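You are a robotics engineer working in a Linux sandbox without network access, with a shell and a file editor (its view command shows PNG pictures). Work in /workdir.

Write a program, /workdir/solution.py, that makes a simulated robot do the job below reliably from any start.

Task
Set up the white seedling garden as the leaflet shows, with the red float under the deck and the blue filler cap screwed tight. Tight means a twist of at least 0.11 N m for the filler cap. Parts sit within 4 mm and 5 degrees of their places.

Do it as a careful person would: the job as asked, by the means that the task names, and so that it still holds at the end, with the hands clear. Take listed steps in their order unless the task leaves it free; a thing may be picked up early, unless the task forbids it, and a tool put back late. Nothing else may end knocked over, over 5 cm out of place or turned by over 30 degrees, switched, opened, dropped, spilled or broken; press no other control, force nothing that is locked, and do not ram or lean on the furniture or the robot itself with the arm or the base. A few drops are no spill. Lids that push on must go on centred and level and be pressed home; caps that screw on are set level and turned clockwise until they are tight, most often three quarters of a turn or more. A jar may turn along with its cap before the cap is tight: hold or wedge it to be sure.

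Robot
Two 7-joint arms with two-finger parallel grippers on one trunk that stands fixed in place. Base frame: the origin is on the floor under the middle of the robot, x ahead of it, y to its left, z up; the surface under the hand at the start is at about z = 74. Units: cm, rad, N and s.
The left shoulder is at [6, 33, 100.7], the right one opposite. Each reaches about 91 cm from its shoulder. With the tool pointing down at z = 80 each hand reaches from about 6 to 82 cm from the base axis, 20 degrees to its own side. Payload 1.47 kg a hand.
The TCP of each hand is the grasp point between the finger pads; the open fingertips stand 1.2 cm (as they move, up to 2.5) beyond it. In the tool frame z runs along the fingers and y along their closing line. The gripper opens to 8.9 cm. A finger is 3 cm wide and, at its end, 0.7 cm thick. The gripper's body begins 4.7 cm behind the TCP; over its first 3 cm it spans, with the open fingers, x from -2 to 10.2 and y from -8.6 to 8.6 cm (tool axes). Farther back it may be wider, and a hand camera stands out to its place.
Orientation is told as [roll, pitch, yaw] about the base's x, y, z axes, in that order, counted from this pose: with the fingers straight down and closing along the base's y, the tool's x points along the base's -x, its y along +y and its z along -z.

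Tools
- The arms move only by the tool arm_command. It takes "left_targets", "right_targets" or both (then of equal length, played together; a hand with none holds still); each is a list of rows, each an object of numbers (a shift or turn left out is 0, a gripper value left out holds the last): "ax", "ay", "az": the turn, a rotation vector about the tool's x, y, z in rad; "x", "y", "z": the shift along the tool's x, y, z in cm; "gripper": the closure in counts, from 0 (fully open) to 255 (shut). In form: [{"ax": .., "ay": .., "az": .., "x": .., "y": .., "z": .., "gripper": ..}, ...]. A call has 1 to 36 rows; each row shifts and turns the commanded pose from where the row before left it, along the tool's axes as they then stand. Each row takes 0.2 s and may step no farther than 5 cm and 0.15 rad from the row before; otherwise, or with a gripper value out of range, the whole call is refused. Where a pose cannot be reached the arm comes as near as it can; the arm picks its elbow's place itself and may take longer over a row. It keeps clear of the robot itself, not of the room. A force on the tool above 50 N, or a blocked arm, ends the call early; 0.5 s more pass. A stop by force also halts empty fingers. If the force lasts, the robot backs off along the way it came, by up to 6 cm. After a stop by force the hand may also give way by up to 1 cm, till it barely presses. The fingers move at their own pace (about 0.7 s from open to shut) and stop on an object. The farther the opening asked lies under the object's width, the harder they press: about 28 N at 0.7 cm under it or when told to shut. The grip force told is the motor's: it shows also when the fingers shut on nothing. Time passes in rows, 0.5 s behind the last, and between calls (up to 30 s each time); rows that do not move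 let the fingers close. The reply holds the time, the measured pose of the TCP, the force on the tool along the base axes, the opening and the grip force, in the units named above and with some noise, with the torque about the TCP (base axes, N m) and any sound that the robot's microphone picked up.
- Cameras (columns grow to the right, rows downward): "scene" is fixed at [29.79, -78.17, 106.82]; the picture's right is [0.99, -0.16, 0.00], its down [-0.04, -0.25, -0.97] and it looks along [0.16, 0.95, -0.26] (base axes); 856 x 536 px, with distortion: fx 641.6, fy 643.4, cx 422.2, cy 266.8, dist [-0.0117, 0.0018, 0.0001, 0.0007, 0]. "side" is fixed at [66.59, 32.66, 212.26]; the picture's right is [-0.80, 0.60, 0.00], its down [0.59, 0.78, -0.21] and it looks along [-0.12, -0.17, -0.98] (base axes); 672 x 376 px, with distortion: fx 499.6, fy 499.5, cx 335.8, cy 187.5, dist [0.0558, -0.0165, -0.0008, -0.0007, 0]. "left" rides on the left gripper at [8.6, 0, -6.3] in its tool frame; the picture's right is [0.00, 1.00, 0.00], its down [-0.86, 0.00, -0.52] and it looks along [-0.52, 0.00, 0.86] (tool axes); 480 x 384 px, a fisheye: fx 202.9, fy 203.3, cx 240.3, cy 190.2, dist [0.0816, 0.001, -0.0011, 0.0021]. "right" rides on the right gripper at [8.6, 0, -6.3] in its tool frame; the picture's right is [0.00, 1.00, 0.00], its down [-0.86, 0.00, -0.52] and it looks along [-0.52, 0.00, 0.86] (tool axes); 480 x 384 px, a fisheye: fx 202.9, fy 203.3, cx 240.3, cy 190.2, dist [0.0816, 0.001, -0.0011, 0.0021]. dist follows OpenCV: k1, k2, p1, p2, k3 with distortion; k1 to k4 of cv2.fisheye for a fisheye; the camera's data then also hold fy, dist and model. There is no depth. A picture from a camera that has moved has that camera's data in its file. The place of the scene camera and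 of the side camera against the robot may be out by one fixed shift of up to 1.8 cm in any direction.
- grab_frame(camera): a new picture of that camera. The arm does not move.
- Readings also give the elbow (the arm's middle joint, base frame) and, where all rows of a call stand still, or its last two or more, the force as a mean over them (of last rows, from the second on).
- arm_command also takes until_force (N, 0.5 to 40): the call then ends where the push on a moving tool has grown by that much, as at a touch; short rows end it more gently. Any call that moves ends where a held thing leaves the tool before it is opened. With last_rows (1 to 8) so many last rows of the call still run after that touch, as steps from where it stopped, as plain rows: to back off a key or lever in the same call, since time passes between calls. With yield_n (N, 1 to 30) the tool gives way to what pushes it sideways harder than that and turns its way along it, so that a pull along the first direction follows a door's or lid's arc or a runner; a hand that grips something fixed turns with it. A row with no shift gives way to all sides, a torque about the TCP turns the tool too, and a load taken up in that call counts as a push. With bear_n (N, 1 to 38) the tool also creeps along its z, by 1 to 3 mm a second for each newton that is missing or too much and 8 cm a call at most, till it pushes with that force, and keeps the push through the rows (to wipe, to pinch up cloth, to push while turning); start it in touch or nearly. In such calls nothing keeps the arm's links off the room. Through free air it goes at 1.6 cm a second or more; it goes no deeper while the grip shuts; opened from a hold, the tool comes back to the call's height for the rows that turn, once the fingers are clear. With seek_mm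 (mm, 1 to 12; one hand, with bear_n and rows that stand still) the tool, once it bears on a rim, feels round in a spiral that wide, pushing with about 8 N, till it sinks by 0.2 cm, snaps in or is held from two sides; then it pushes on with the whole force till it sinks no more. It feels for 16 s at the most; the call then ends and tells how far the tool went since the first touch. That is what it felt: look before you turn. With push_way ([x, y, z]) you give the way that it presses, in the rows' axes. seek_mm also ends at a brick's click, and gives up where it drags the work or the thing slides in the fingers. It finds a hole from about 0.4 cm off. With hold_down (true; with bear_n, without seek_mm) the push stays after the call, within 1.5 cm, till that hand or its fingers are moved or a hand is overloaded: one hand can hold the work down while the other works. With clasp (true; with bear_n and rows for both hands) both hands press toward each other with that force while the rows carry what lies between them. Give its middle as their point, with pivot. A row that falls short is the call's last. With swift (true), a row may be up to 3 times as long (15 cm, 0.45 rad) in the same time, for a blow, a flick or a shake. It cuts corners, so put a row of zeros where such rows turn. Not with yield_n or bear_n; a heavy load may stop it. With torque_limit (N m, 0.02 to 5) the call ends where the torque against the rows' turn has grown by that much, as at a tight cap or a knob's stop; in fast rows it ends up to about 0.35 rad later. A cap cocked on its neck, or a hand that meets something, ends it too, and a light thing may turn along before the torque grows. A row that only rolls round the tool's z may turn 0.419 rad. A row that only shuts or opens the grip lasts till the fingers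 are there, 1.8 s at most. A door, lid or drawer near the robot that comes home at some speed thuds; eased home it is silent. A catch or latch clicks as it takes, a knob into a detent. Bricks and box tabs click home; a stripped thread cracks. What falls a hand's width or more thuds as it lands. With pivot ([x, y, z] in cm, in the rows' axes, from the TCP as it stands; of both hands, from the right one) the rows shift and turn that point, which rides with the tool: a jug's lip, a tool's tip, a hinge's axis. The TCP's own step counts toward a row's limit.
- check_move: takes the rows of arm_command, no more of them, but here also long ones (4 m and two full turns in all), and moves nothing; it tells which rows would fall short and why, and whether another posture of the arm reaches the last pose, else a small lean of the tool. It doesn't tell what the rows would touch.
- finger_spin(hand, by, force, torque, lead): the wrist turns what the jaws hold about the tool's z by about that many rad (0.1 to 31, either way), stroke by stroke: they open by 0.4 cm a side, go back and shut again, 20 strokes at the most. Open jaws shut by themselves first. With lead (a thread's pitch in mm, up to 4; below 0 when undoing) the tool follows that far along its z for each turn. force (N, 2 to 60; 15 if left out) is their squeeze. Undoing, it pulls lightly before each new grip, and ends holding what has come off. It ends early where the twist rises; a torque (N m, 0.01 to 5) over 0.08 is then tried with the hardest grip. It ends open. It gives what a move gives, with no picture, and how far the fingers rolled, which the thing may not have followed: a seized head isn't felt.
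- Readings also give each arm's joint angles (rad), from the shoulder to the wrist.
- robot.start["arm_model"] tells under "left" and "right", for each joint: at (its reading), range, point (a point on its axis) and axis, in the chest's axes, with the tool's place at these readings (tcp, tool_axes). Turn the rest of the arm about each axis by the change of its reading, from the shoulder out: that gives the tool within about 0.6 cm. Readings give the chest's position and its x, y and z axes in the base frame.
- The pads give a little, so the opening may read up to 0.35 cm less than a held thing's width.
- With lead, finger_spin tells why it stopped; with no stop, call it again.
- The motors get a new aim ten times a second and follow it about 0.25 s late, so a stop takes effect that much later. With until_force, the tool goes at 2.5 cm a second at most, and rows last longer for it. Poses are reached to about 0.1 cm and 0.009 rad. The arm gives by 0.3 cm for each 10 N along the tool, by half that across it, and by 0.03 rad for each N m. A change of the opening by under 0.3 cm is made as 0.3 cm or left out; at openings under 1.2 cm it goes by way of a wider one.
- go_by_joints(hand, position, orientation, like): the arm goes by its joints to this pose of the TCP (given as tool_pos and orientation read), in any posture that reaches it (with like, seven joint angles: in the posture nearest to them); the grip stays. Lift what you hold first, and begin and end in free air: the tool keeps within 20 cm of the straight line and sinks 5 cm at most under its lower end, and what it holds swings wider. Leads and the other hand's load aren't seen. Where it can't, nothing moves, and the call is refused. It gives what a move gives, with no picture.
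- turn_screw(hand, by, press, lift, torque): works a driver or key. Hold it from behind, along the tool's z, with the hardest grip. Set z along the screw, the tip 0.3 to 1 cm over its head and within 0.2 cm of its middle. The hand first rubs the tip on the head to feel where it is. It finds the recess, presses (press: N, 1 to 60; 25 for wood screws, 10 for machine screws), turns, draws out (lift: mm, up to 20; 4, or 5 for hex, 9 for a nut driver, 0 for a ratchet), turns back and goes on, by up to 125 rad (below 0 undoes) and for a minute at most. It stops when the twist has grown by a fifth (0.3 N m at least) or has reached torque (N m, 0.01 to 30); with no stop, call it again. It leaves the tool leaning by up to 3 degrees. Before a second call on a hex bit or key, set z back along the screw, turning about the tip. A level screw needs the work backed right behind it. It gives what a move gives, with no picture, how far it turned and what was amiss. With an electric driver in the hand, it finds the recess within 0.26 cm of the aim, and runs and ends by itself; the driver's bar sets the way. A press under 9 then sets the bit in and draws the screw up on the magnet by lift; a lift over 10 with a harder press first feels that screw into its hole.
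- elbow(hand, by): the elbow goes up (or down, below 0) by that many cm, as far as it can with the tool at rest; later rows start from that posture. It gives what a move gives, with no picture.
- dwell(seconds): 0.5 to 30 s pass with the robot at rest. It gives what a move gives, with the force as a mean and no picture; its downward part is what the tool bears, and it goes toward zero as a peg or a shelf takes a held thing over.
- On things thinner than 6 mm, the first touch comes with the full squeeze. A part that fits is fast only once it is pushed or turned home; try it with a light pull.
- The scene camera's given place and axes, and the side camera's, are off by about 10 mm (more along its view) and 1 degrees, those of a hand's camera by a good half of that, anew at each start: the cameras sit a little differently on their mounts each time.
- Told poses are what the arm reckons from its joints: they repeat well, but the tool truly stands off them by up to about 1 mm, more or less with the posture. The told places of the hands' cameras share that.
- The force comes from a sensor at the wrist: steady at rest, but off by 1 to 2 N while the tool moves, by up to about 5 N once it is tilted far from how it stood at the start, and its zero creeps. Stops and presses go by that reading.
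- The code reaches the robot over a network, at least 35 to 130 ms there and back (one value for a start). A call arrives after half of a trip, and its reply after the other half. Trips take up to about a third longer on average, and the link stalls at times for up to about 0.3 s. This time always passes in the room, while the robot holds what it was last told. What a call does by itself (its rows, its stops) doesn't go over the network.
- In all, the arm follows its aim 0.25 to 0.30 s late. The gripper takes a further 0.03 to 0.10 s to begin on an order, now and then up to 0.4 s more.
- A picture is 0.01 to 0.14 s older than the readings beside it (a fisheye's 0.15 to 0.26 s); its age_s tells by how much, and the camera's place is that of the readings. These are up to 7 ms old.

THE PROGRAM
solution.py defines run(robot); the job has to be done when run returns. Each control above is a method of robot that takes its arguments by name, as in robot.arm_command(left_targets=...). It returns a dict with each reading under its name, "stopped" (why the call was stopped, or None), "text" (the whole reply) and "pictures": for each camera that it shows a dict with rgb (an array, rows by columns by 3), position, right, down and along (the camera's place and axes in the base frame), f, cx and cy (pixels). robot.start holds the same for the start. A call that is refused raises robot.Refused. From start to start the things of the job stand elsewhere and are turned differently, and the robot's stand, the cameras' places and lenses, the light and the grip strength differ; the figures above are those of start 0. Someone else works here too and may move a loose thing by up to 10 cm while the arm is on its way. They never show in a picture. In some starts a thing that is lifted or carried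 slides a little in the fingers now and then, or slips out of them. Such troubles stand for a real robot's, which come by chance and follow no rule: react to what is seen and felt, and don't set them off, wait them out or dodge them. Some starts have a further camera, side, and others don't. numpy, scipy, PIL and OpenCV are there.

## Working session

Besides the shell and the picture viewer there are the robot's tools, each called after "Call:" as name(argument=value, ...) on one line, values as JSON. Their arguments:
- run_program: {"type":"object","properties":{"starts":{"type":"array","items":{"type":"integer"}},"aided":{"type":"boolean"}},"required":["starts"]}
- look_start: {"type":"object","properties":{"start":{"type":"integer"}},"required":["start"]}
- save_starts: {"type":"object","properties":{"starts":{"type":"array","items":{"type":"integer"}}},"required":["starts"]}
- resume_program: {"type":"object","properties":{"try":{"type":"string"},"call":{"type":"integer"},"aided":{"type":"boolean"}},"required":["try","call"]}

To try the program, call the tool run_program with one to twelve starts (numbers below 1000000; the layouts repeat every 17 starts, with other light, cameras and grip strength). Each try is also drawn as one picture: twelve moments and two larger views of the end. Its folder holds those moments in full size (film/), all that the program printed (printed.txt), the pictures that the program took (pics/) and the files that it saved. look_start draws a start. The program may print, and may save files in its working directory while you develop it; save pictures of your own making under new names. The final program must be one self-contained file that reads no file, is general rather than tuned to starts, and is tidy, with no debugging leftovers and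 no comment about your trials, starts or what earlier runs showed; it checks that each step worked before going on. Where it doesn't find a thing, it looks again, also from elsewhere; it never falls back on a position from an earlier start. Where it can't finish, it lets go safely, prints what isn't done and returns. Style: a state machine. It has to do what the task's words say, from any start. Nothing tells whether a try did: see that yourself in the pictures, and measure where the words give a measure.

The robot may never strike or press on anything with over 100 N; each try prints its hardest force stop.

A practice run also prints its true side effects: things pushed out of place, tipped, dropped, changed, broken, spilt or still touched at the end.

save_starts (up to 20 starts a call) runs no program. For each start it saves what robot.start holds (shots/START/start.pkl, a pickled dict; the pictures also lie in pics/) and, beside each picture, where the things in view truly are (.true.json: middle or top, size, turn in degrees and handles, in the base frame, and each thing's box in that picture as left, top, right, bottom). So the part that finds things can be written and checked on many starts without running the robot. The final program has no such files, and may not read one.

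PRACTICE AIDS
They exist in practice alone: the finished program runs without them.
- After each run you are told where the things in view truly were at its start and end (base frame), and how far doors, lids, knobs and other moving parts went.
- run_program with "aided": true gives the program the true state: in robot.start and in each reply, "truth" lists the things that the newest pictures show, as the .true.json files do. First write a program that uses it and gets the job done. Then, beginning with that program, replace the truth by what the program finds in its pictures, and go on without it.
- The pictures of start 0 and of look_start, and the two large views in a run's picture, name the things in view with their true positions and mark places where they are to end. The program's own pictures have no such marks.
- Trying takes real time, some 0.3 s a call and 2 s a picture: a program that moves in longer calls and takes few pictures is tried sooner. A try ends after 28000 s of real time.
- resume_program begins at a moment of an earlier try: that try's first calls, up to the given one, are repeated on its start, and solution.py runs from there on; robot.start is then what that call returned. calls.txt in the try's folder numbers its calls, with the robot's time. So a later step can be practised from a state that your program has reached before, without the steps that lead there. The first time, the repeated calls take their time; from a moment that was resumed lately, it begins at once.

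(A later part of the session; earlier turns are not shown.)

Call:
run_program(starts=[256,257,258,259,260,261,262,263,264,265,266,267])

```text
start 256: the program ran to its end; ended at 1144 s after 779 calls; force stops 0; side effects: none; picture: runs/051_start256/film.png
truly, at the start (base frame, cm): garden tank middle [63.3, -11.6, 77.5], turned -89.0 degrees; level float middle [38.7, -28.9, 78.1], turned 73.0 degrees; garden deck middle [39.5, -10.0, 75.1], turned -90.0 degrees; net cup middle [37.3, 21.5, 76.5], turned -102.0 degrees; seedling plug middle [38.4, 12.4, 76.6], turned 114.0 degrees; clear dome middle [38.7, 37.7, 76.3], turned -8.0 degrees; kale marker middle [52.6, -38.5, 77.5], turned -86.0 degrees; net cup middle [57.5, 26.4, 76.5], turned -126.0 degrees; seedling plug middle [32.2, 9.4, 76.6], turned -176.0 degrees; clear dome middle [45.9, 27.4, 76.3], turned 3.0 degrees; basil marker middle [57.6, -38.2, 77.5], turned -86.0 degrees; net cup middle [60.2, 13.4, 76.5], turned -74.0 degrees; seedling plug middle [68.3, 40.6, 76.6], turned 67.0 degrees; clear dome middle [51.6, 15.1, 76.3], turned 12.0 degrees; chard marker middle [47.6, -38.8, 77.5], turned -86.0 degrees; lamp post middle [64.0, -35.1, 83.5], turned -86.0 degrees
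truly, at the end (base frame, cm): garden tank middle [63.3, -11.5, 77.5], turned -89.0 degrees; level float middle [64.2, 0.7, 78.7], turned 44.0 degrees; garden deck middle [63.4, -11.5, 81.1], turned -89.0 degrees; net cup middle [64.8, -18.3, 79.2], turned 109.0 degrees; seedling plug middle [64.5, -4.7, 79.7], turned -128.0 degrees; clear dome middle [64.8, -18.3, 83.1], turned -143.0 degrees; kale marker middle [59.4, -4.7, 83.0], turned -89.0 degrees; net cup middle [64.6, -11.4, 79.2], turned 134.0 degrees; seedling plug middle [64.6, -11.5, 79.7], turned 144.0 degrees; clear dome middle [64.6, -11.5, 83.1], turned 153.0 degrees; basil marker middle [59.6, -11.7, 83.0], turned -88.0 degrees; net cup middle [64.4, -4.7, 79.2], turned -89.0 degrees; seedling plug middle [64.8, -18.3, 79.7], turned -64.0 degrees; clear dome middle [64.4, -4.7, 83.1], turned 0.0 degrees; chard marker middle [59.8, -18.4, 83.0], turned -88.0 degrees; lamp post middle [63.7, -27.8, 85.5], turned -74.0 degrees
The garden is set up.

start 257: the program ran to its end; ended at 1104 s after 747 calls; force stops 0; side effects: none; picture: runs/051_start257/film.png
truly, at the start (base frame, cm): garden tank middle [68.7, -10.6, 77.5], turned -93.0 degrees; level float middle [50.0, -27.3, 78.1], turned 56.0 degrees; garden deck middle [45.8, -7.7, 75.1], turned -89.0 degrees; net cup middle [78.5, 36.0, 76.5], turned 84.0 degrees; seedling plug middle [44.4, 29.1, 76.6], turned -170.0 degrees; clear dome middle [63.4, 19.8, 76.3], turned 75.0 degrees; kale marker middle [52.6, -35.9, 77.5], turned -91.0 degrees; net cup middle [41.3, 37.8, 76.5], turned 55.0 degrees; seedling plug middle [70.3, 16.9, 76.6], turned 82.0 degrees; clear dome middle [80.4, 13.5, 76.3], turned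 56.0 degrees; basil marker middle [57.6, -35.9, 77.5], turned -91.0 degrees; net cup middle [49.1, 15.6, 76.5], turned -176.0 degrees; seedling plug middle [56.1, 26.5, 76.6], turned 116.0 degrees; clear dome middle [55.3, 38.6, 76.3], turned 85.0 degrees; chard marker middle [47.6, -35.8, 77.5], turned -91.0 degrees; lamp post middle [64.2, -33.3, 83.5], turned -91.0 degrees
truly, at the end (base frame, cm): garden tank middle [68.5, -10.4, 77.5], turned -93.0 degrees; level float middle [70.3, 1.7, 78.7], turned -157.0 degrees; garden deck middle [68.5, -10.4, 81.1], turned -93.0 degrees; net cup middle [69.7, -10.5, 79.2], turned 19.0 degrees; seedling plug middle [69.4, -17.4, 79.7], turned 65.0 degrees; clear dome middle [69.6, -10.6, 83.1], turned -3.0 degrees; kale marker middle [65.1, -3.5, 83.0], turned -92.0 degrees; net cup middle [69.3, -17.3, 79.2], turned -50.0 degrees; seedling plug middle [69.9, -3.7, 79.7], turned 80.0 degrees; clear dome middle [70.0, -3.6, 83.1], turned 25.0 degrees; basil marker middle [64.7, -10.2, 83.0], turned -92.0 degrees; net cup middle [70.0, -3.6, 79.2], turned 145.0 degrees; seedling plug middle [69.7, -10.4, 79.7], turned 58.0 degrees; clear dome middle [69.3, -17.3, 83.1], turned -50.0 degrees; chard marker middle [64.4, -17.0, 83.0], turned -93.0 degrees; lamp post middle [67.7, -26.7, 85.5], turned -77.0 degrees
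The garden is set up.

start 258: the program ran to its end; ended at 1744 s after 1066 calls; force stops 0; side effects: none; picture: runs/051_start258/film.png
truly, at the start (base frame, cm): garden tank middle [67.4, -6.4, 77.5], turned -98.0 degrees; level float middle [43.9, -24.7, 78.1], turned 142.0 degrees; garden deck middle [42.6, -2.8, 75.1], turned -91.0 degrees; net cup middle [46.6, 18.3, 76.5], turned -80.0 degrees; seedling plug middle [47.7, 30.0, 76.6], turned -159.0 degrees; clear dome middle [44.0, 41.7, 76.3], turned 122.0 degrees; kale marker middle [56.0, -34.5, 77.5], turned -92.0 degrees; net cup middle [40.0, 29.0, 76.5], turned 166.0 degrees; seedling plug middle [62.2, 30.2, 76.6], turned -37.0 degrees; clear dome middle [55.5, 45.7, 76.3], turned -114.0 degrees; basil marker middle [61.0, -34.6, 77.5], turned -92.0 degrees; net cup middle [64.7, 20.0, 76.5], turned -91.0 degrees; seedling plug middle [75.8, 25.6, 76.6], turned 69.0 degrees; clear dome middle [82.6, 34.4, 76.3], turned 125.0 degrees; chard marker middle [51.0, -34.4, 77.5], turned -92.0 degrees; lamp post middle [67.6, -32.1, 83.5], turned -92.0 degrees
truly, at the end (base frame, cm): garden tank middle [66.7, -6.3, 77.5], turned -98.0 degrees; level float middle [69.6, 5.5, 78.7], turned 89.0 degrees; garden deck middle [66.7, -6.4, 81.1], turned -98.0 degrees; net cup middle [67.9, -6.6, 79.2], turned -158.0 degrees; seedling plug middle [66.8, -13.3, 79.7], turned 149.0 degrees; clear dome middle [67.9, -6.6, 83.1], turned -8.0 degrees; kale marker middle [63.9, 1.0, 83.0], turned -98.0 degrees; net cup middle [66.8, -13.3, 79.2], turned 16.0 degrees; seedling plug middle [67.9, -6.6, 79.7], turned 20.0 degrees; clear dome middle [66.8, -13.3, 83.1], turned 108.0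 degrees; basil marker middle [62.9, -5.8, 83.0], turned -98.0 degrees; net cup middle [68.7, 0.2, 79.2], turned -104.0 degrees; seedling plug middle [68.7, 0.2, 79.7], turned 76.0 degrees; clear dome middle [68.7, 0.2, 83.1], turned 76.0 degrees; chard marker middle [61.9, -12.6, 83.0], turned -98.0 degrees; lamp post middle [64.4, -22.5, 85.5], turned -83.0 degrees
The garden is set up.

start 259: the program ran to its end; ended at 1134 s after 748 calls; force stops 0; side effects: none; picture: runs/051_start259/film.png
truly, at the start (base frame, cm): garden tank middle [62.9, 3.6, 77.5], turned -84.0 degrees; level float middle [34.9, -14.3, 78.1], turned 172.0 degrees; garden deck middle [38.8, 7.3, 75.1], turned -91.0 degrees; net cup middle [43.2, 28.5, 76.5], turned -95.0 degrees; seedling plug middle [48.7, 37.7, 76.6], turned 138.0 degrees; clear dome middle [34.6, 33.6, 76.3], turned 69.0 degrees; kale marker middle [52.9, -21.5, 77.5], turned -94.0 degrees; net cup middle [57.5, 31.0, 76.5], turned -62.0 degrees; seedling plug middle [70.3, 31.3, 76.6], turned -143.0 degrees; clear dome middle [76.3, 42.7, 76.3], turned 78.0 degrees; basil marker middle [57.9, -21.8, 77.5], turned -94.0 degrees; net cup middle [49.9, 48.8, 76.5], turned -36.0 degrees; seedling plug middle [61.9, 39.8, 76.6], turned 109.0 degrees; clear dome middle [36.4, 53.1, 76.3], turned -147.0 degrees; chard marker middle [47.9, -21.2, 77.5], turned -94.0 degrees; lamp post middle [64.7, -19.5, 83.5], turned -94.0 degrees
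truly, at the end (base frame, cm): garden tank middle [62.8, 3.7, 77.5], turned -84.0 degrees; level float middle [62.8, 15.9, 78.7], turned -137.0 degrees; garden deck middle [62.8, 3.8, 81.1], turned -84.0 degrees; net cup middle [64.1, 3.9, 79.2], turned -131.0 degrees; seedling plug middle [64.8, -3.0, 79.7], turned 78.0 degrees; clear dome middle [64.1, 3.9, 83.1], turned 47.0 degrees; kale marker middle [58.4, 10.1, 83.0], turned -84.0 degrees; net cup middle [63.3, 10.8, 79.2], turned -68.0 degrees; seedling plug middle [63.3, 10.8, 79.7], turned -153.0 degrees; clear dome middle [63.3, 10.9, 83.1], turned 51.0 degrees; basil marker middle [59.0, 3.3, 83.0], turned -83.0 degrees; net cup middle [64.9, -2.9, 79.2], turned -52.0 degrees; seedling plug middle [64.0, 3.9, 79.7], turned 63.0 degrees; clear dome middle [64.9, -2.9, 83.1], turned 158.0 degrees; chard marker middle [59.9, -3.5, 83.0], turned -84.0 degrees; lamp post middle [64.6, -12.5, 85.5], turned -84.0 degrees
The garden is set up.

start 260: the program ran to its end; ended at 1104 s after 764 calls; force stops 0; side effects: none; picture: runs/051_start260/film.png
truly, at the start (base frame, cm): garden tank middle [66.8, -1.6, 77.5], turned -86.0 degrees; level float middle [45.9, -18.6, 78.1], turned 153.0 degrees; garden deck middle [43.9, 0.1, 75.1], turned -89.0 degrees; net cup middle [42.3, 26.0, 76.5], turned -83.0 degrees; seedling plug middle [58.1, 44.4, 76.6], turned 26.0 degrees; clear dome middle [56.0, 30.9, 76.3], turned -2.0 degrees; kale marker middle [57.3, -28.2, 77.5], turned -82.0 degrees; net cup middle [52.2, 21.6, 76.5], turned -67.0 degrees; seedling plug middle [41.7, 37.8, 76.6], turned -113.0 degrees; clear dome middle [66.4, 38.6, 76.3], turned 50.0 degrees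; basil marker middle [62.2, -27.5, 77.5], turned -82.0 degrees; net cup middle [70.2, 22.8, 76.5], turned 50.0 degrees; seedling plug middle [44.4, 51.2, 76.6], turned 32.0 degrees; clear dome middle [84.5, 36.1, 76.3], turned -87.0 degrees; chard marker middle [52.3, -28.9, 77.5], turned -82.0 degrees; lamp post middle [68.4, -23.9, 83.5], turned -82.0 degrees
truly, at the end (base frame, cm): garden tank middle [66.7, -1.6, 77.5], turned -86.0 degrees; level float middle [67.1, 10.6, 78.7], turned -173.0 degrees; garden deck middle [66.7, -1.6, 81.1], turned -86.0 degrees; net cup middle [68.4, -8.3, 79.2], turned -14.0 degrees; seedling plug middle [67.3, 5.2, 79.7], turned -6.0 degrees; clear dome middle [67.9, -1.4, 83.1], turned -28.0 degrees; kale marker middle [62.5, 4.9, 83.0], turned -86.0 degrees; net cup middle [68.0, -1.5, 79.2], turned -88.0 degrees; seedling plug middle [67.9, -1.5, 79.7], turned 176.0 degrees; clear dome middle [68.4, -8.3, 83.1], turned 83.0 degrees; basil marker middle [62.8, -1.8, 83.0], turned -86.0 degrees; net cup middle [67.3, 5.2, 79.2], turned 48.0 degrees; seedling plug middle [68.4, -8.4, 79.7], turned -112.0 degrees; clear dome middle [67.3, 5.2, 83.1], turned -132.0 degrees; chard marker middle [63.4, -8.7, 83.0], turned -86.0 degrees; lamp post middle [67.8, -17.9, 85.5], turned -71.0 degrees
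The garden is set up.

start 261: the program ran to its end; ended at 1070 s after 748 calls; force stops 0; side effects: none; picture: runs/051_start261/film.png
truly, at the start (base frame, cm): garden tank middle [73.2, 4.8, 77.5], turned -90.0 degrees; level float middle [45.2, -14.5, 78.1], turned -16.0 degrees; garden deck middle [50.7, 5.2, 75.1], turned -83.0 degrees; net cup middle [49.5, 33.4, 76.5], turned -163.0 degrees; seedling plug middle [52.9, 56.2, 76.6], turned -163.0 degrees; clear dome middle [65.2, 38.3, 76.3], turned -80.0 degrees; kale marker middle [59.3, -20.3, 77.5], turned -92.0 degrees; net cup middle [84.1, 43.4, 76.5], turned -158.0 degrees; seedling plug middle [73.4, 36.9, 76.6], turned -158.0 degrees; clear dome middle [53.3, 24.9, 76.3], turned 7.0 degrees; basil marker middle [64.3, -20.5, 77.5], turned -92.0 degrees; net cup middle [74.3, 27.5, 76.5], turned 96.0 degrees; seedling plug middle [64.8, 31.2, 76.6], turned -88.0 degrees; clear dome middle [54.6, 46.1, 76.3], turned 119.0 degrees; chard marker middle [54.3, -20.2, 77.5], turned -92.0 degrees; lamp post middle [71.0, -18.0, 83.5], turned -92.0 degrees
truly, at the end (base frame, cm): garden tank middle [73.3, 4.8, 77.5], turned -91.0 degrees; level float middle [74.7, 17.0, 78.7], turned -62.0 degrees; garden deck middle [73.3, 4.8, 81.1], turned -91.0 degrees; net cup middle [74.5, 4.8, 79.2], turned 107.0 degrees; seedling plug middle [74.4, -2.0, 79.7], turned 83.0 degrees; clear dome middle [74.4, 4.8, 83.1], turned -155.0 degrees; kale marker middle [69.7, 11.8, 83.0], turned -91.0 degrees; net cup middle [74.3, -2.0, 79.2], turned 164.0 degrees; seedling plug middle [74.4, 4.7, 79.7], turned -125.0 degrees; clear dome middle [74.6, 11.6, 83.1], turned -9.0 degrees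; basil marker middle [69.6, 5.0, 83.0], turned -91.0 degrees; net cup middle [74.6, 11.6, 79.2], turned 81.0 degrees; seedling plug middle [74.5, 11.6, 79.7], turned -71.0 degrees; clear dome middle [74.3, -2.0, 83.1], turned -166.0 degrees; chard marker middle [69.4, -1.9, 83.0], turned -91.0 degrees; lamp post middle [73.0, -11.4, 85.5], turned -121.0 degrees
The garden is set up.

start 262: the program ran to its end; ended at 1042 s after 730 calls; force stops 0; side effects: none; picture: runs/051_start262/film.png
truly, at the start (base frame, cm): garden tank middle [51.8, -9.8, 77.5], turned -86.0 degrees; level float middle [32.2, -36.8, 78.1], turned -26.0 degrees; garden deck middle [28.8, -13.9, 75.1], turned -89.0 degrees; net cup middle [23.2, 21.9, 76.5], turned -30.0 degrees; seedling plug middle [24.2, 7.1, 76.6], turned 22.0 degrees; clear dome middle [32.6, 12.7, 76.3], turned 173.0 degrees; kale marker middle [44.6, -37.8, 77.5], turned -84.0 degrees; net cup middle [47.0, 16.5, 76.5], turned -113.0 degrees; seedling plug middle [76.5, 18.6, 76.6], turned 75.0 degrees; clear dome middle [36.1, 24.0, 76.3], turned 157.0 degrees; basil marker middle [49.6, -37.3, 77.5], turned -84.0 degrees; net cup middle [52.5, 27.4, 76.5], turned 123.0 degrees; seedling plug middle [67.9, 28.3, 76.6], turned 134.0 degrees; clear dome middle [57.6, 35.9, 76.3], turned 8.0 degrees; chard marker middle [39.7, -38.3, 77.5], turned -84.0 degrees; lamp post middle [55.9, -33.9, 83.5], turned -84.0 degrees
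truly, at the end (base frame, cm): garden tank middle [51.5, -9.7, 77.5], turned -87.0 degrees; level float middle [52.1, 2.6, 78.7], turned -39.0 degrees; garden deck middle [51.5, -9.6, 81.1], turned -87.0 degrees; net cup middle [53.2, -16.4, 79.2], turned 164.0 degrees; seedling plug middle [52.3, -2.8, 79.7], turned 26.0 degrees; clear dome middle [52.3, -2.8, 83.1], turned 158.0 degrees; kale marker middle [47.4, -3.1, 83.0], turned -87.0 degrees; net cup middle [52.2, -2.8, 79.2], turned -111.0 degrees; seedling plug middle [52.7, -9.6, 79.7], turned 48.0 degrees; clear dome middle [52.7, -9.6, 83.1], turned 116.0 degrees; basil marker middle [47.8, -9.8, 83.0], turned -86.0 degrees; net cup middle [52.7, -9.5, 79.2], turned 99.0 degrees; seedling plug middle [53.2, -16.5, 79.7], turned 89.0 degrees; clear dome middle [53.1, -16.5, 83.1], turned -26.0 degrees; chard marker middle [48.2, -16.6, 83.0], turned -87.0 degrees; lamp post middle [52.5, -25.9, 85.5], turned -72.0 degrees
The garden is set up.

start 263: the program ran to its end; ended at 1075 s after 765 calls; force stops 0; side effects: none; picture: runs/051_start263/film.png
truly, at the start (base frame, cm): garden tank middle [64.6, -6.9, 77.5], turned -91.0 degrees; level float middle [46.4, -31.0, 78.1], turned 65.0 degrees; garden deck middle [42.3, -5.5, 75.1], turned -90.0 degrees; net cup middle [46.4, 18.4, 76.5], turned 6.0 degrees; seedling plug middle [45.0, 25.1, 76.6], turned 8.0 degrees; clear dome middle [42.7, 36.8, 76.3], turned -149.0 degrees; kale marker middle [57.0, -34.5, 77.5], turned -89.0 degrees; net cup middle [62.3, 21.4, 76.5], turned -140.0 degrees; seedling plug middle [39.1, 26.4, 76.6], turned -36.0 degrees; clear dome middle [78.4, 28.5, 76.3], turned 18.0 degrees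; basil marker middle [62.0, -34.4, 77.5], turned -89.0 degrees; net cup middle [51.6, 42.5, 76.5], turned -88.0 degrees; seedling plug middle [58.0, 34.0, 76.6], turned 71.0 degrees; clear dome middle [84.3, 37.8, 76.3], turned -96.0 degrees; chard marker middle [52.0, -34.6, 77.5], turned -89.0 degrees; lamp post middle [68.5, -31.6, 83.5], turned -89.0 degrees
truly, at the end (base frame, cm): garden tank middle [64.5, -6.9, 77.5], turned -91.0 degrees; level float middle [65.9, 5.3, 78.7], turned 48.0 degrees; garden deck middle [64.6, -6.8, 81.1], turned -91.0 degrees; net cup middle [65.8, -6.9, 79.2], turned 9.0 degrees; seedling plug middle [66.0, 0.0, 79.7], turned -6.0 degrees; clear dome middle [65.8, -13.8, 83.1], turned -134.0 degrees; kale marker middle [60.9, 0.0, 83.0], turned -90.0 degrees; net cup middle [66.0, 0.0, 79.2], turned -159.0 degrees; seedling plug middle [65.9, -7.0, 79.7], turned 36.0 degrees; clear dome middle [66.0, 0.1, 83.1], turned -12.0 degrees; basil marker middle [60.8, -6.8, 83.0], turned -90.0 degrees; net cup middle [65.8, -13.7, 79.2], turned 180.0 degrees; seedling plug middle [65.8, -13.7, 79.7], turned 158.0 degrees; clear dome middle [65.7, -6.8, 83.1], turned -142.0 degrees; chard marker middle [60.8, -13.6, 83.0], turned -91.0 degrees; lamp post middle [64.4, -23.2, 85.5], turned -75.0 degrees
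The garden is set up.

start 264: the program ran to its end; ended at 1114 s after 769 calls; force stops 0; side effects: none; picture: runs/051_start264/film.png
truly, at the start (base frame, cm): garden tank middle [56.8, -7.6, 77.5], turned -93.0 degrees; level float middle [30.8, -29.3, 78.1], turned 46.0 degrees; garden deck middle [34.5, -10.0, 75.1], turned -90.0 degrees; net cup middle [28.7, 16.0, 76.5], turned -47.0 degrees; seedling plug middle [32.5, 23.6, 76.6], turned -145.0 degrees; clear dome middle [48.0, 22.5, 76.3], turned -111.0 degrees; kale marker middle [49.0, -37.8, 77.5], turned -90.0 degrees; net cup middle [45.5, 14.0, 76.5], turned -90.0 degrees; seedling plug middle [37.1, 14.1, 76.6], turned -168.0 degrees; clear dome middle [47.8, 39.3, 76.3], turned -32.0 degrees; basil marker middle [54.0, -37.8, 77.5], turned -90.0 degrees; net cup middle [73.6, 33.3, 76.5], turned -16.0 degrees; seedling plug middle [55.4, 36.3, 76.6], turned -73.0 degrees; clear dome middle [58.0, 17.2, 76.3], turned 90.0 degrees; chard marker middle [44.0, -37.7, 77.5], turned -90.0 degrees; lamp post middle [60.6, -35.1, 83.5], turned -90.0 degrees
truly, at the end (base frame, cm): garden tank middle [56.7, -7.5, 77.5], turned -93.0 degrees; level float middle [58.6, 4.6, 78.7], turned 118.0 degrees; garden deck middle [56.7, -7.5, 81.1], turned -93.0 degrees; net cup middle [58.0, -7.6, 79.2], turned 13.0 degrees; seedling plug middle [58.1, -7.6, 79.7], turned -175.0 degrees; clear dome middle [58.0, -7.6, 83.1], turned -158.0 degrees; kale marker middle [53.3, -0.5, 83.0], turned -92.0 degrees; net cup middle [58.1, -0.8, 79.2], turned -76.0 degrees; seedling plug middle [58.1, -0.9, 79.7], turned -155.0 degrees; clear dome middle [57.6, -14.3, 83.1], turned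 176.0 degrees; basil marker middle [53.0, -7.3, 83.0], turned -93.0 degrees; net cup middle [57.6, -14.3, 79.2], turned -154.0 degrees; seedling plug middle [57.6, -14.4, 79.7], turned 149.0 degrees; clear dome middle [58.0, -0.7, 83.1], turned 74.0 degrees; chard marker middle [52.6, -14.1, 83.0], turned -93.0 degrees; lamp post middle [56.0, -23.8, 85.5], turned -78.0 degrees
The garden is set up.

start 265: the program ran to its end; ended at 2208 s after 1228 calls; force stops 0; side effects: none; picture: runs/051_start265/film.png
truly, at the start (base frame, cm): garden tank middle [63.3, -11.2, 77.5], turned -84.0 degrees; level float middle [39.1, -40.2, 78.1], turned 135.0 degrees; garden deck middle [38.7, -7.1, 75.1], turned -89.0 degrees; net cup middle [35.3, 16.5, 76.5], turned 53.0 degrees; seedling plug middle [44.0, 14.4, 76.6], turned -88.0 degrees; clear dome middle [39.0, 36.0, 76.3], turned 127.0 degrees; kale marker middle [52.9, -38.5, 77.5], turned -80.0 degrees; net cup middle [49.1, 26.0, 76.5], turned -172.0 degrees; seedling plug middle [50.0, 33.7, 76.6], turned -68.0 degrees; clear dome middle [75.5, 34.4, 76.3], turned -46.0 degrees; basil marker middle [57.8, -37.6, 77.5], turned -80.0 degrees; net cup middle [58.0, 16.6, 76.5], turned 5.0 degrees; seedling plug middle [67.5, 21.0, 76.6], turned -15.0 degrees; clear dome middle [62.5, 28.3, 76.3], turned 39.0 degrees; chard marker middle [47.9, -39.4, 77.5], turned -80.0 degrees; lamp post middle [63.8, -33.8, 83.5], turned -80.0 degrees
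truly, at the end (base frame, cm): garden tank middle [63.2, -11.2, 77.5], turned -84.0 degrees; level float middle [63.2, 1.1, 78.7], turned 125.0 degrees; garden deck middle [63.2, -11.2, 81.1], turned -84.0 degrees; net cup middle [64.5, -11.0, 79.2], turned -68.0 degrees; seedling plug middle [64.5, -10.9, 79.7], turned 4.0 degrees; clear dome middle [65.1, -17.9, 83.1], turned -2.0 degrees; kale marker middle [58.8, -4.8, 83.0], turned -85.0 degrees; net cup middle [65.1, -17.9, 79.2], turned 43.0 degrees; seedling plug middle [65.1, -17.9, 79.7], turned 152.0 degrees; clear dome middle [64.6, -11.1, 83.1], turned -98.0 degrees; basil marker middle [59.4, -11.6, 83.0], turned -84.0 degrees; net cup middle [63.8, -4.2, 79.2], turned -1.0 degrees; seedling plug middle [63.7, -4.2, 79.7], turned -37.0 degrees; clear dome middle [63.7, -4.1, 83.1], turned 0.0 degrees; chard marker middle [60.1, -18.3, 83.0], turned -84.0 degrees; lamp post middle [64.8, -27.4, 85.5], turned -69.0 degrees
The post is nowhere to be seen.
Not done: post at the float's end

start 266: the program ran to its end; ended at 1849 s after 1065 calls; force stops 0; side effects: none; picture: runs/051_start266/film.png
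truly, at the start (base frame, cm): garden tank middle [68.5, 5.6, 77.5], turned -85.0 degrees; level float middle [47.8, -23.5, 78.1], turned -86.0 degrees; garden deck middle [44.0, 0.1, 75.1], turned 88.0 degrees; net cup middle [70.9, 29.7, 76.5], turned -70.0 degrees; seedling plug middle [65.7, 44.9, 76.6], turned 165.0 degrees; clear dome middle [51.2, 44.1, 76.3], turned 73.0 degrees; kale marker middle [58.6, -22.1, 77.5], turned -85.0 degrees; net cup middle [42.6, 28.0, 76.5], turned -80.0 degrees; seedling plug middle [44.4, 20.9, 76.6], turned -165.0 degrees; clear dome middle [41.3, 40.3, 76.3], turned 61.0 degrees; basil marker middle [63.6, -21.7, 77.5], turned -85.0 degrees; net cup middle [72.4, 52.9, 76.5], turned 92.0 degrees; seedling plug middle [52.6, 32.2, 76.6], turned 17.0 degrees; clear dome middle [57.6, 52.4, 76.3], turned 107.0 degrees; chard marker middle [53.6, -22.6, 77.5], turned -85.0 degrees; lamp post middle [69.9, -18.5, 83.5], turned -85.0 degrees
truly, at the end (base frame, cm): garden tank middle [68.3, 5.7, 77.5], turned -86.0 degrees; level float middle [68.6, 17.9, 78.7], turned -66.0 degrees; garden deck middle [68.4, 5.7, 81.1], turned -86.0 degrees; net cup middle [69.1, 12.6, 79.2], turned -84.0 degrees; seedling plug middle [70.2, -0.7, 79.7], turned -115.0 degrees; clear dome middle [69.0, 12.7, 83.1], turned 33.0 degrees; kale marker middle [64.0, 12.2, 83.0], turned -85.0 degrees; net cup middle [69.6, 5.9, 79.2], turned -86.0 degrees; seedling plug middle [69.2, 12.5, 79.7], turned -162.0 degrees; clear dome middle [69.6, 6.1, 83.1], turned 4.0 degrees; basil marker middle [64.6, 5.5, 83.0], turned 94.0 degrees; net cup middle [70.1, -0.9, 79.2], turned 38.0 degrees; seedling plug middle [69.6, 6.0, 79.7], turned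 17.0 degrees; clear dome middle [70.2, -1.0, 83.1], turned 96.0 degrees; chard marker middle [65.1, -1.3, 83.0], turned -86.0 degrees; lamp post middle [69.5, -10.5, 85.5], turned -70.0 degrees
Not done: post at the float's end, lamp bar

start 267: the program ran to its end; ended at 1087 s after 747 calls; force stops 0; side effects: none; picture: runs/051_start267/film.png
truly, at the start (base frame, cm): garden tank middle [70.8, -5.7, 77.5], turned -91.0 degrees; level float middle [45.0, -33.5, 78.1], turned -44.0 degrees; garden deck middle [47.2, -5.0, 75.1], turned -89.0 degrees; net cup middle [51.3, 21.4, 76.5], turned -20.0 degrees; seedling plug middle [53.7, 39.5, 76.6], turned 63.0 degrees; clear dome middle [56.0, 31.7, 76.3], turned 50.0 degrees; kale marker middle [57.5, -32.8, 77.5], turned -80.0 degrees; net cup middle [88.8, 27.6, 76.5], turned -84.0 degrees; seedling plug middle [82.2, 21.1, 76.6], turned -158.0 degrees; clear dome middle [62.9, 42.1, 76.3], turned -177.0 degrees; basil marker middle [62.4, -31.9, 77.5], turned -80.0 degrees; net cup middle [69.2, 18.6, 76.5], turned 145.0 degrees; seedling plug middle [66.6, 28.4, 76.6], turned 19.0 degrees; clear dome middle [71.0, 40.9, 76.3], turned -152.0 degrees; chard marker middle [52.6, -33.7, 77.5], turned -80.0 degrees; lamp post middle [68.4, -28.1, 83.5], turned -80.0 degrees
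truly, at the end (base frame, cm): garden tank middle [70.8, -5.7, 77.5], turned -91.0 degrees; level float middle [72.2, 6.5, 78.7], turned -87.0 degrees; garden deck middle [70.8, -5.7, 81.1], turned -91.0 degrees; net cup middle [72.2, -5.7, 79.2], turned 16.0 degrees; seedling plug middle [71.9, -12.5, 79.7], turned -87.0 degrees; clear dome middle [72.1, 1.1, 83.1], turned 3.0 degrees; kale marker middle [67.1, 1.2, 83.0], turned -91.0 degrees; net cup middle [71.8, -12.5, 79.2], turned -126.0 degrees; seedling plug middle [72.1, 1.0, 79.7], turned -169.0 degrees; clear dome middle [71.8, -12.5, 83.1], turned 33.0 degrees; basil marker middle [67.1, -5.6, 83.0], turned -91.0 degrees; net cup middle [72.1, 1.1, 79.2], turned 173.0 degrees; seedling plug middle [72.3, -5.7, 79.7], turned -17.0 degrees; clear dome middle [72.2, -5.7, 83.1], turned 147.0 degrees; chard marker middle [66.9, -12.4, 83.0], turned -91.0 degrees; lamp post middle [70.5, -22.0, 85.5], turned -76.0 degrees
The garden is set up.
```

```bash
cd /workdir; ./sum.py 051 2>&1 | cut -c1-260; grep -l "leant\|hardest" runs/051_*/trace.txt
```

```text
== 051_start256
  93 GRAS p27 deck right tilt 0.15: SAY Setback: the deck isn't where it was
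  98 SEAR p33 deck right tilt 0.15: PIN deck True [36.79 -17.58 74.75] lean 0.00
  273 CHEC p57 net cup cap left tilt 0.38: DOUBT net cup 1
  670 AIM p137 post float right tilt 0.15: SAY Setback: the post seems to have slid in the fingers
  673 EXAMINE post float right tilt 0.15
  778 FINI p162 lamp bar right tilt 0.00: SAY The garden is set up.
== 051_start257
  208 GRAS p43 net cup cap left tilt 0.52: SAY Setback: the net cup isn't where it was
  213 SEAR p49 net cup cap left tilt 0.52: PIN net cup True [48.85 32.75 77.06] lean 0.02
  291 CHEC p61 net cup middle left tilt 0.38: DOUBT net cup 1
  746 FINI p155 lamp bar right tilt 0.00: SAY The garden is set up.
== 051_start258
  93 GRAS p27 deck right tilt 0.15: SAY Setback: the deck isn't where it was
  98 SEAR p33 deck right tilt 0.15: PIN deck True [42.61 -10.55 74.75] lean 0.00
  166 DRAW cap right tilt 0.45 DRAW
  187 CARR p48 filler cap right tilt 0.30: SAY Setback: the right arm was stopped, or lost its load, on its way
  190 SEAR p55 filler cap right tilt 0.30: PIN cap True [82.7 -28.21 75.76] lean 1.57
  219 DRAW cap right tilt 1.95 DRAW
  219 DRAW p57 cap right tilt 1.95 DRAW: SAY Setback: the cap isn't where it was
  226 SEAR p63 cap right tilt 1.95 DRAW: PIN cap True [81.59 -29.79 74.88] lean 3.14
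  253 DRAW cap right tilt 2.76 DRAW
  283 PUT_DOWN cap right tilt 1.99 ASIDE
  288 SEAR p74 cap right tilt 1.99 ASIDE: PIN cap True [44.92 1.22 75.76] lean 1.57
  326 PUT_DOWN cap right tilt 0.97 ASIDE
  331 SEAR p83 cap right tilt 0.97 ASIDE: PIN cap True [45.04 0.88 74.89] lean 0.00
  460 CHEC p97 net cup cap left tilt 0.38: DOUBT net cup 1
  537 GRAS p116 plug cap left tilt 0.38: SAY Setback: the plug didn't come along
  549 SEAR p122 plug cap left tilt 0.38: PIN plug True [49.4 32.66 75.55] lean 1.49
  582 CARR p125 plug left tilt 1.19 ASIDE: ! [('heard', 'thud')]
  582 CARR p125 plug left tilt 1.19 ASIDE: SAY Setback: the left arm was stopped, or lost its load, on its way
  585 SEAR p131 plug left tilt 1.19 ASIDE: PIN plug True [55.22 19.95 75.55] lean 1.49
  626 PUT_DOWN plug left tilt 0.89 ASIDE
  631 SEAR p140 plug left tilt 0.89 ASIDE: PIN plug True [45.01 0.9 77.76] lean 0.00
  1065 FINI p224 lamp bar right tilt 0.00: SAY The garden is set up.
== 051_start259
  308 GRAS p63 plug cap left tilt 0.00: SAY Setback: the plug isn't where it was
  313 SEAR p69 plug cap left tilt 0.00: PIN plug True [43.86 34.39 77.77] lean 0.00
  747 FINI p153 lamp bar left tilt 0.15: SAY The garden is set up.
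== 051_start260
  238 CHEC p47 net cup cap left tilt 0.30: DOUBT net cup 1
  292 AIM p59 net cup float left tilt 0.00: SAY Setback: the net cup seems to have slid in the fingers
  295 EXAMINE net cup float left tilt 0.00
  487 CHOO p99 dome middle left tilt 0.15: SAY No hand has a way to take the dome from where it seems to be.
  487 SEAR p106 dome middle left tilt 0.15: PIN dome True [84.35 36.17 76.25] lean 0.00
  763 FINI p158 lamp bar right tilt 0.15: SAY The garden is set up.
== 051_start261
  249 CHEC p47 net cup cap left tilt 0.38: DOUBT net cup 1
  698 DRAW lamp bar left tilt 0.00 DRAW
  747 FINI p148 lamp bar left tilt 0.78: SAY The garden is set up.
== 051_start262
  678 DRAW lamp bar right tilt 0.00 DRAW
  729 FINI p147 lamp bar right tilt 0.00: SAY The garden is set up.
== 051_start263
  207 GRAS p43 net cup cap left tilt 0.30: SAY Setback: the net cup isn't where it was
  212 SEAR p49 net cup cap left tilt 0.30: PIN net cup True [60.28 38.67 77.21] lean 0.00
  355 CHEC p75 plug cap left tilt 0.30: DOUBT plug 1
  713 DRAW lamp bar right tilt 0.00 DRAW
  764 FINI p157 lamp bar right tilt 0.00: SAY The garden is set up.
== 051_start264
  94 GRAS p28 deck right tilt 0.15: SAY Setback: the deck didn't come along
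  106 SEAR p34 deck right tilt 0.15: PIN deck True [32.18 -9.64 74.75] lean 0.00
  768 FINI p156 lamp bar right tilt 0.00: SAY The garden is set up.
== 051_start265
  338 GRAS p69 plug middle left tilt 0.15: SAY Setback: the plug isn't where it was
  343 SEAR p75 plug middle left tilt 0.15: PIN plug True [51.27 16.49 77.77] lean 0.00
  736 CHEC p153 lamp bar right tilt 0.00: DOUBT post 3
  736 CHEC p153 lamp bar right tilt 0.00: SAY Setback: the post isn't in its seat
  745 SEAR p156 lamp bar right tilt 0.00: PIN post True [96.28 29.98 74.68] lean 1.57
  758 CHOO p156 lamp bar right tilt 0.00: SAY No hand has a way to take the post from where it seems to be.
  758 SEAR p157 lamp bar right tilt 0.00: PIN post False [97.5 35.51 74.68] lean 1.57
  758 SEAR p159 lamp bar right tilt 0.00: PIN post False [76.54 3.16 74.68] lean 1.57
  758 SEAR p163 lamp bar right tilt 0.00: PIN post False [74.78 -20.59 74.68] lean 1.57
  758 SEAR p163 lamp bar right tilt 0.00: PIN post True [96.41 -44.44 74.68] lean 1.57
  783 CHOO p163 lamp bar right tilt 0.00: SAY No hand has a way to take the post from where it seems to be.
  783 SEAR p167 lamp bar right tilt 0.00: PIN post False [79.69 -61.25 81.08] lean 1.57
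  783 SEAR p170 lamp bar right tilt 0.00: PIN post False [80.89 -62.01 81.08] lean 1.57
  783 SEAR p175 lamp bar right tilt 0.00: PIN post False [56.83 -10.46 81.08] lean 1.57
  783 SEAR p178 lamp bar right tilt 0.00: PIN post False [57.07 -12.52 81.08] lean 1.57
  783 SEAR p182 lamp bar right tilt 0.00: PIN post False [56.39 -6.02 81.08] lean 1.57
  783 SEAR p183 lamp bar right tilt 0.00: PIN post False [76.11 0.07 81.08] lean 1.57
  783 SEAR p189 lamp bar right tilt 0.00: PIN post True [58.61 -17.54 75.11] lean 1.59
  783 SEAR p192 lamp bar right tilt 0.00: PIN post False [67.99 -16.61 81.08] lean 1.57
  783 SEAR p197 lamp bar right tilt 0.00: PIN post False [58.5 -13.23 74.68] lean 1.57
  783 SEAR p200 lamp bar right tilt 0.00: PIN post False [67.28 -4.61 81.08] lean 1.57
  783 SEAR p205 lamp bar right tilt 0.00: PIN post False [57.87 -7.12 74.68] lean 1.57
  783 SEAR p207 lamp bar right tilt 0.00: PIN post False [59.49 -16.09 81.08] lean 1.57
  783 SEAR p210 lamp bar right tilt 0.00: PIN post True [96.39 33.33 74.68] lean 1.57
  945 CHOO p210 lamp bar right tilt 0.00: SAY No hand has a way to take the post from where it seems to be.
  945 SEAR p214 lamp bar right tilt 0.00: PIN post False [78.45 1.25 74.68] lean 1.57
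  945 SEAR p218 lamp bar right tilt 0.00: PIN post False [74.76 -20.16 74.68] lean 1.57
  945 SEAR p219 lamp bar right tilt 0.00: PIN post False [80.6 -12.39 81.08] lean 1.57
  945 SEAR p224 lamp bar right tilt 0.00: PIN post True [58.82 -17.03 81.45] lean 1.58
  992 CHOO p224 lamp bar right tilt 0.00: SAY No hand has a way to take the post from where it seems to be.
  992 SEAR p228 lamp bar right tilt 0.00: PIN post False [56.45 -6.5 81.08] lean 1.57
  992 SEAR p230 lamp bar right tilt 0.00: PIN post False [76.17 -25.36 81.08] lean 1.57
  992 SEAR p236 lamp bar right tilt 0.00: PIN post False [57.01 -12. 81.08] lean 1.57
  992 SEAR p236 lamp bar right tilt 0.00: PIN post True [73.34 -6.53 74.68] lean 1.57
  1032 CHOO p236 lamp bar right tilt 0.00: SAY No hand has a way to take the post from where it seems to be.
  1032 SEAR p242 lamp bar right tilt 0.00: PIN post True [68.25 -16.74 81.08] lean 1.57
  1051 CHOO p242 lamp bar right tilt 0.00: SAY No hand has a way to take the post from where it seems to be.
  1051 SEAR p247 lamp bar right tilt 0.00: PIN post False [89.98 41.13 88.9] lean 0.00
  1051 SEAR p248 lamp bar right tilt 0.00: PIN post False [75.19 -0.14 74.68] lean 1.57
  1051 SEAR p253 lamp bar right tilt 0.00: PIN post False [56.79 -9.73 81.08] lean 1.57
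  1051 SEAR p255 lamp bar right tilt 0.00: PIN post False [56.45 -6.4 81.08] lean 1.57
  1051 SEAR p260 lamp bar right tilt 0.00: PIN post False [57.06 -12.47 81.08] lean 1.57
  1051 SEAR p261 lamp bar right tilt 0.00: PIN post False [75.76 -10.04 74.68] lean 1.57
  1051 SEAR p266 lamp bar right tilt 0.00: PIN post False [57.84 -6.94 74.68] lean 1.57
  1051 SEAR p268 lamp bar right tilt 0.00: PIN post False [58.18 -11.86 74.92] lean 1.57
  1051 SEAR p275 lamp bar right tilt 0.00: PIN post True [58.74 -17.55 74.94] lean 1.58
  1051 SEAR p278 lamp bar right tilt 0.00: PIN post False [66.95 -4.69 81.08] lean 1.57
  1051 SEAR p283 lamp bar right tilt 0.00: PIN post False [59.52 -23.43 74.68] lean 1.57
  1051 SEAR p285 lamp bar right tilt 0.00: PIN post False [63.43 -20.14 81.08] lean 1.57
  1051 SEAR p288 lamp bar right tilt 0.00: PIN post False [70.2 -0.9 80.8] lean 0.99
  1051 SEAR p291 lamp bar right tilt 0.00: PIN post False [67.13 -22.35 81.08] lean 1.57
  1051 SEAR p291 lamp bar right tilt 0.00: SAY The post is nowhere to be seen.
  1227 FINI p291 lamp bar right tilt 0.00: SAY Not done: post at the float's end
== 051_start266
  335 AIM p65 plug cap left tilt 0.15: SAY Setback: the plug seems to have slid in the fingers
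  338 EXAMINE plug cap left tilt 0.15
  406 AIM p81 plug float left tilt 0.00: SAY Setback: the plug seems to have slid in the fingers
  409 EXAMINE plug float left tilt 0.00
  709 CHEC p144 post cap right tilt 0.15: DOUBT post 3
  709 CHEC p144 post cap right tilt 0.15: SAY Setback: the post isn't in its seat
  718 SEAR p150 post cap right tilt 0.15: PIN post True [69.44 -10.5 88.9] lean 0.00
  718 SEAR p153 post cap right tilt 0.15: PIN post True [63.48 4.85 74.68] lean 1.57
  751 DRAW lamp bar right tilt 0.00 DRAW
  757 CHOO p155 lamp bar right tilt 0.00 DRAW: SAY No hand has a way to take the post from where it seems to be.
  757 SEAR p158 lamp bar right tilt 0.00 DRAW: PIN post True [80.13 -81.86 74.68] lean 1.57
  768 CHOO p158 lamp bar right tilt 0.00 DRAW: SAY No hand has a way to take the post from where it seems to be.
  768 SEAR p162 lamp bar right tilt 0.00 DRAW: PIN post False [88.81 -20.82 74.68] lean 1.57
  768 SEAR p166 lamp bar right tilt 0.00 DRAW: PIN post True [80.91 -61.33 74.68] lean 1.57
  768 SEAR p172 lamp bar right tilt 0.00 DRAW: PIN post False [84.26 38.14 88.04] lean 1.72
  768 SEAR p175 lamp bar right tilt 0.00 DRAW: PIN post False [96.46 48.74 88.9] lean 0.00
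  768 SEAR p181 lamp bar right tilt 0.00 DRAW: PIN post True [53.35 2.68 76.34] lean 1.58
  768 SEAR p184 lamp bar right tilt 0.00 DRAW: PIN post False [67.05 22.07 88.9] lean 0.00
  768 SEAR p191 lamp bar right tilt 0.00 DRAW: PIN post True [52.73 7.19 74.68] lean 1.57
  879 DRAW lamp bar right tilt 0.00 DRAW
  885 APPR p194 post float left tilt 0.97: SAY Setback: the post isn't where it was
  891 SEAR p200 post float left tilt 0.97: PIN post False [80.95 -48.47 74.68] lean 1.57
  891 SEAR p203 post float left tilt 0.97: PIN post False [79.92 -7.8 74.68] lean 1.57
  891 SEAR p209 post float left tilt 0.97: PIN post True [67.02 22.02 88.9] lean 0.00
  947 GRAS p212 post float left tilt 0.00: SAY Setback: the fingers didn't close on the post
  958 SEAR p218 post float left tilt 0.00: PIN post True [67.05 22.04 88.9] lean 0.00
  983 GRAS p221 post float left tilt 0.00: SAY Setback: the fingers didn't close on the post
  994 SEAR p227 post float left tilt 0.00: PIN post True [67.06 22.06 88.9] lean 0.00
  1019 GRAS p230 post float left tilt 0.00: SAY Setback: the fingers didn't close on the post
  1030 SEAR p236 post float left tilt 0.00: PIN post True [67.06 22.03 88.9] lean 0.00
  1055 GRAS p239 post float left tilt 0.00: SAY Setback: the fingers didn't close on the post
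  1064 FINI p239 post float left tilt 0.00: SAY Not done: post at the float's end, lamp bar
== 051_start267
  274 GRAS p55 net cup float left tilt 0.15: SAY Setback: the net cup isn't where it was
  279 SEAR p61 net cup float left tilt 0.15: PIN net cup True [75.37 19.96 77.21] lean 0.00
  746 FINI p153 lamp bar right tilt 0.30: SAY The garden is set up.
```

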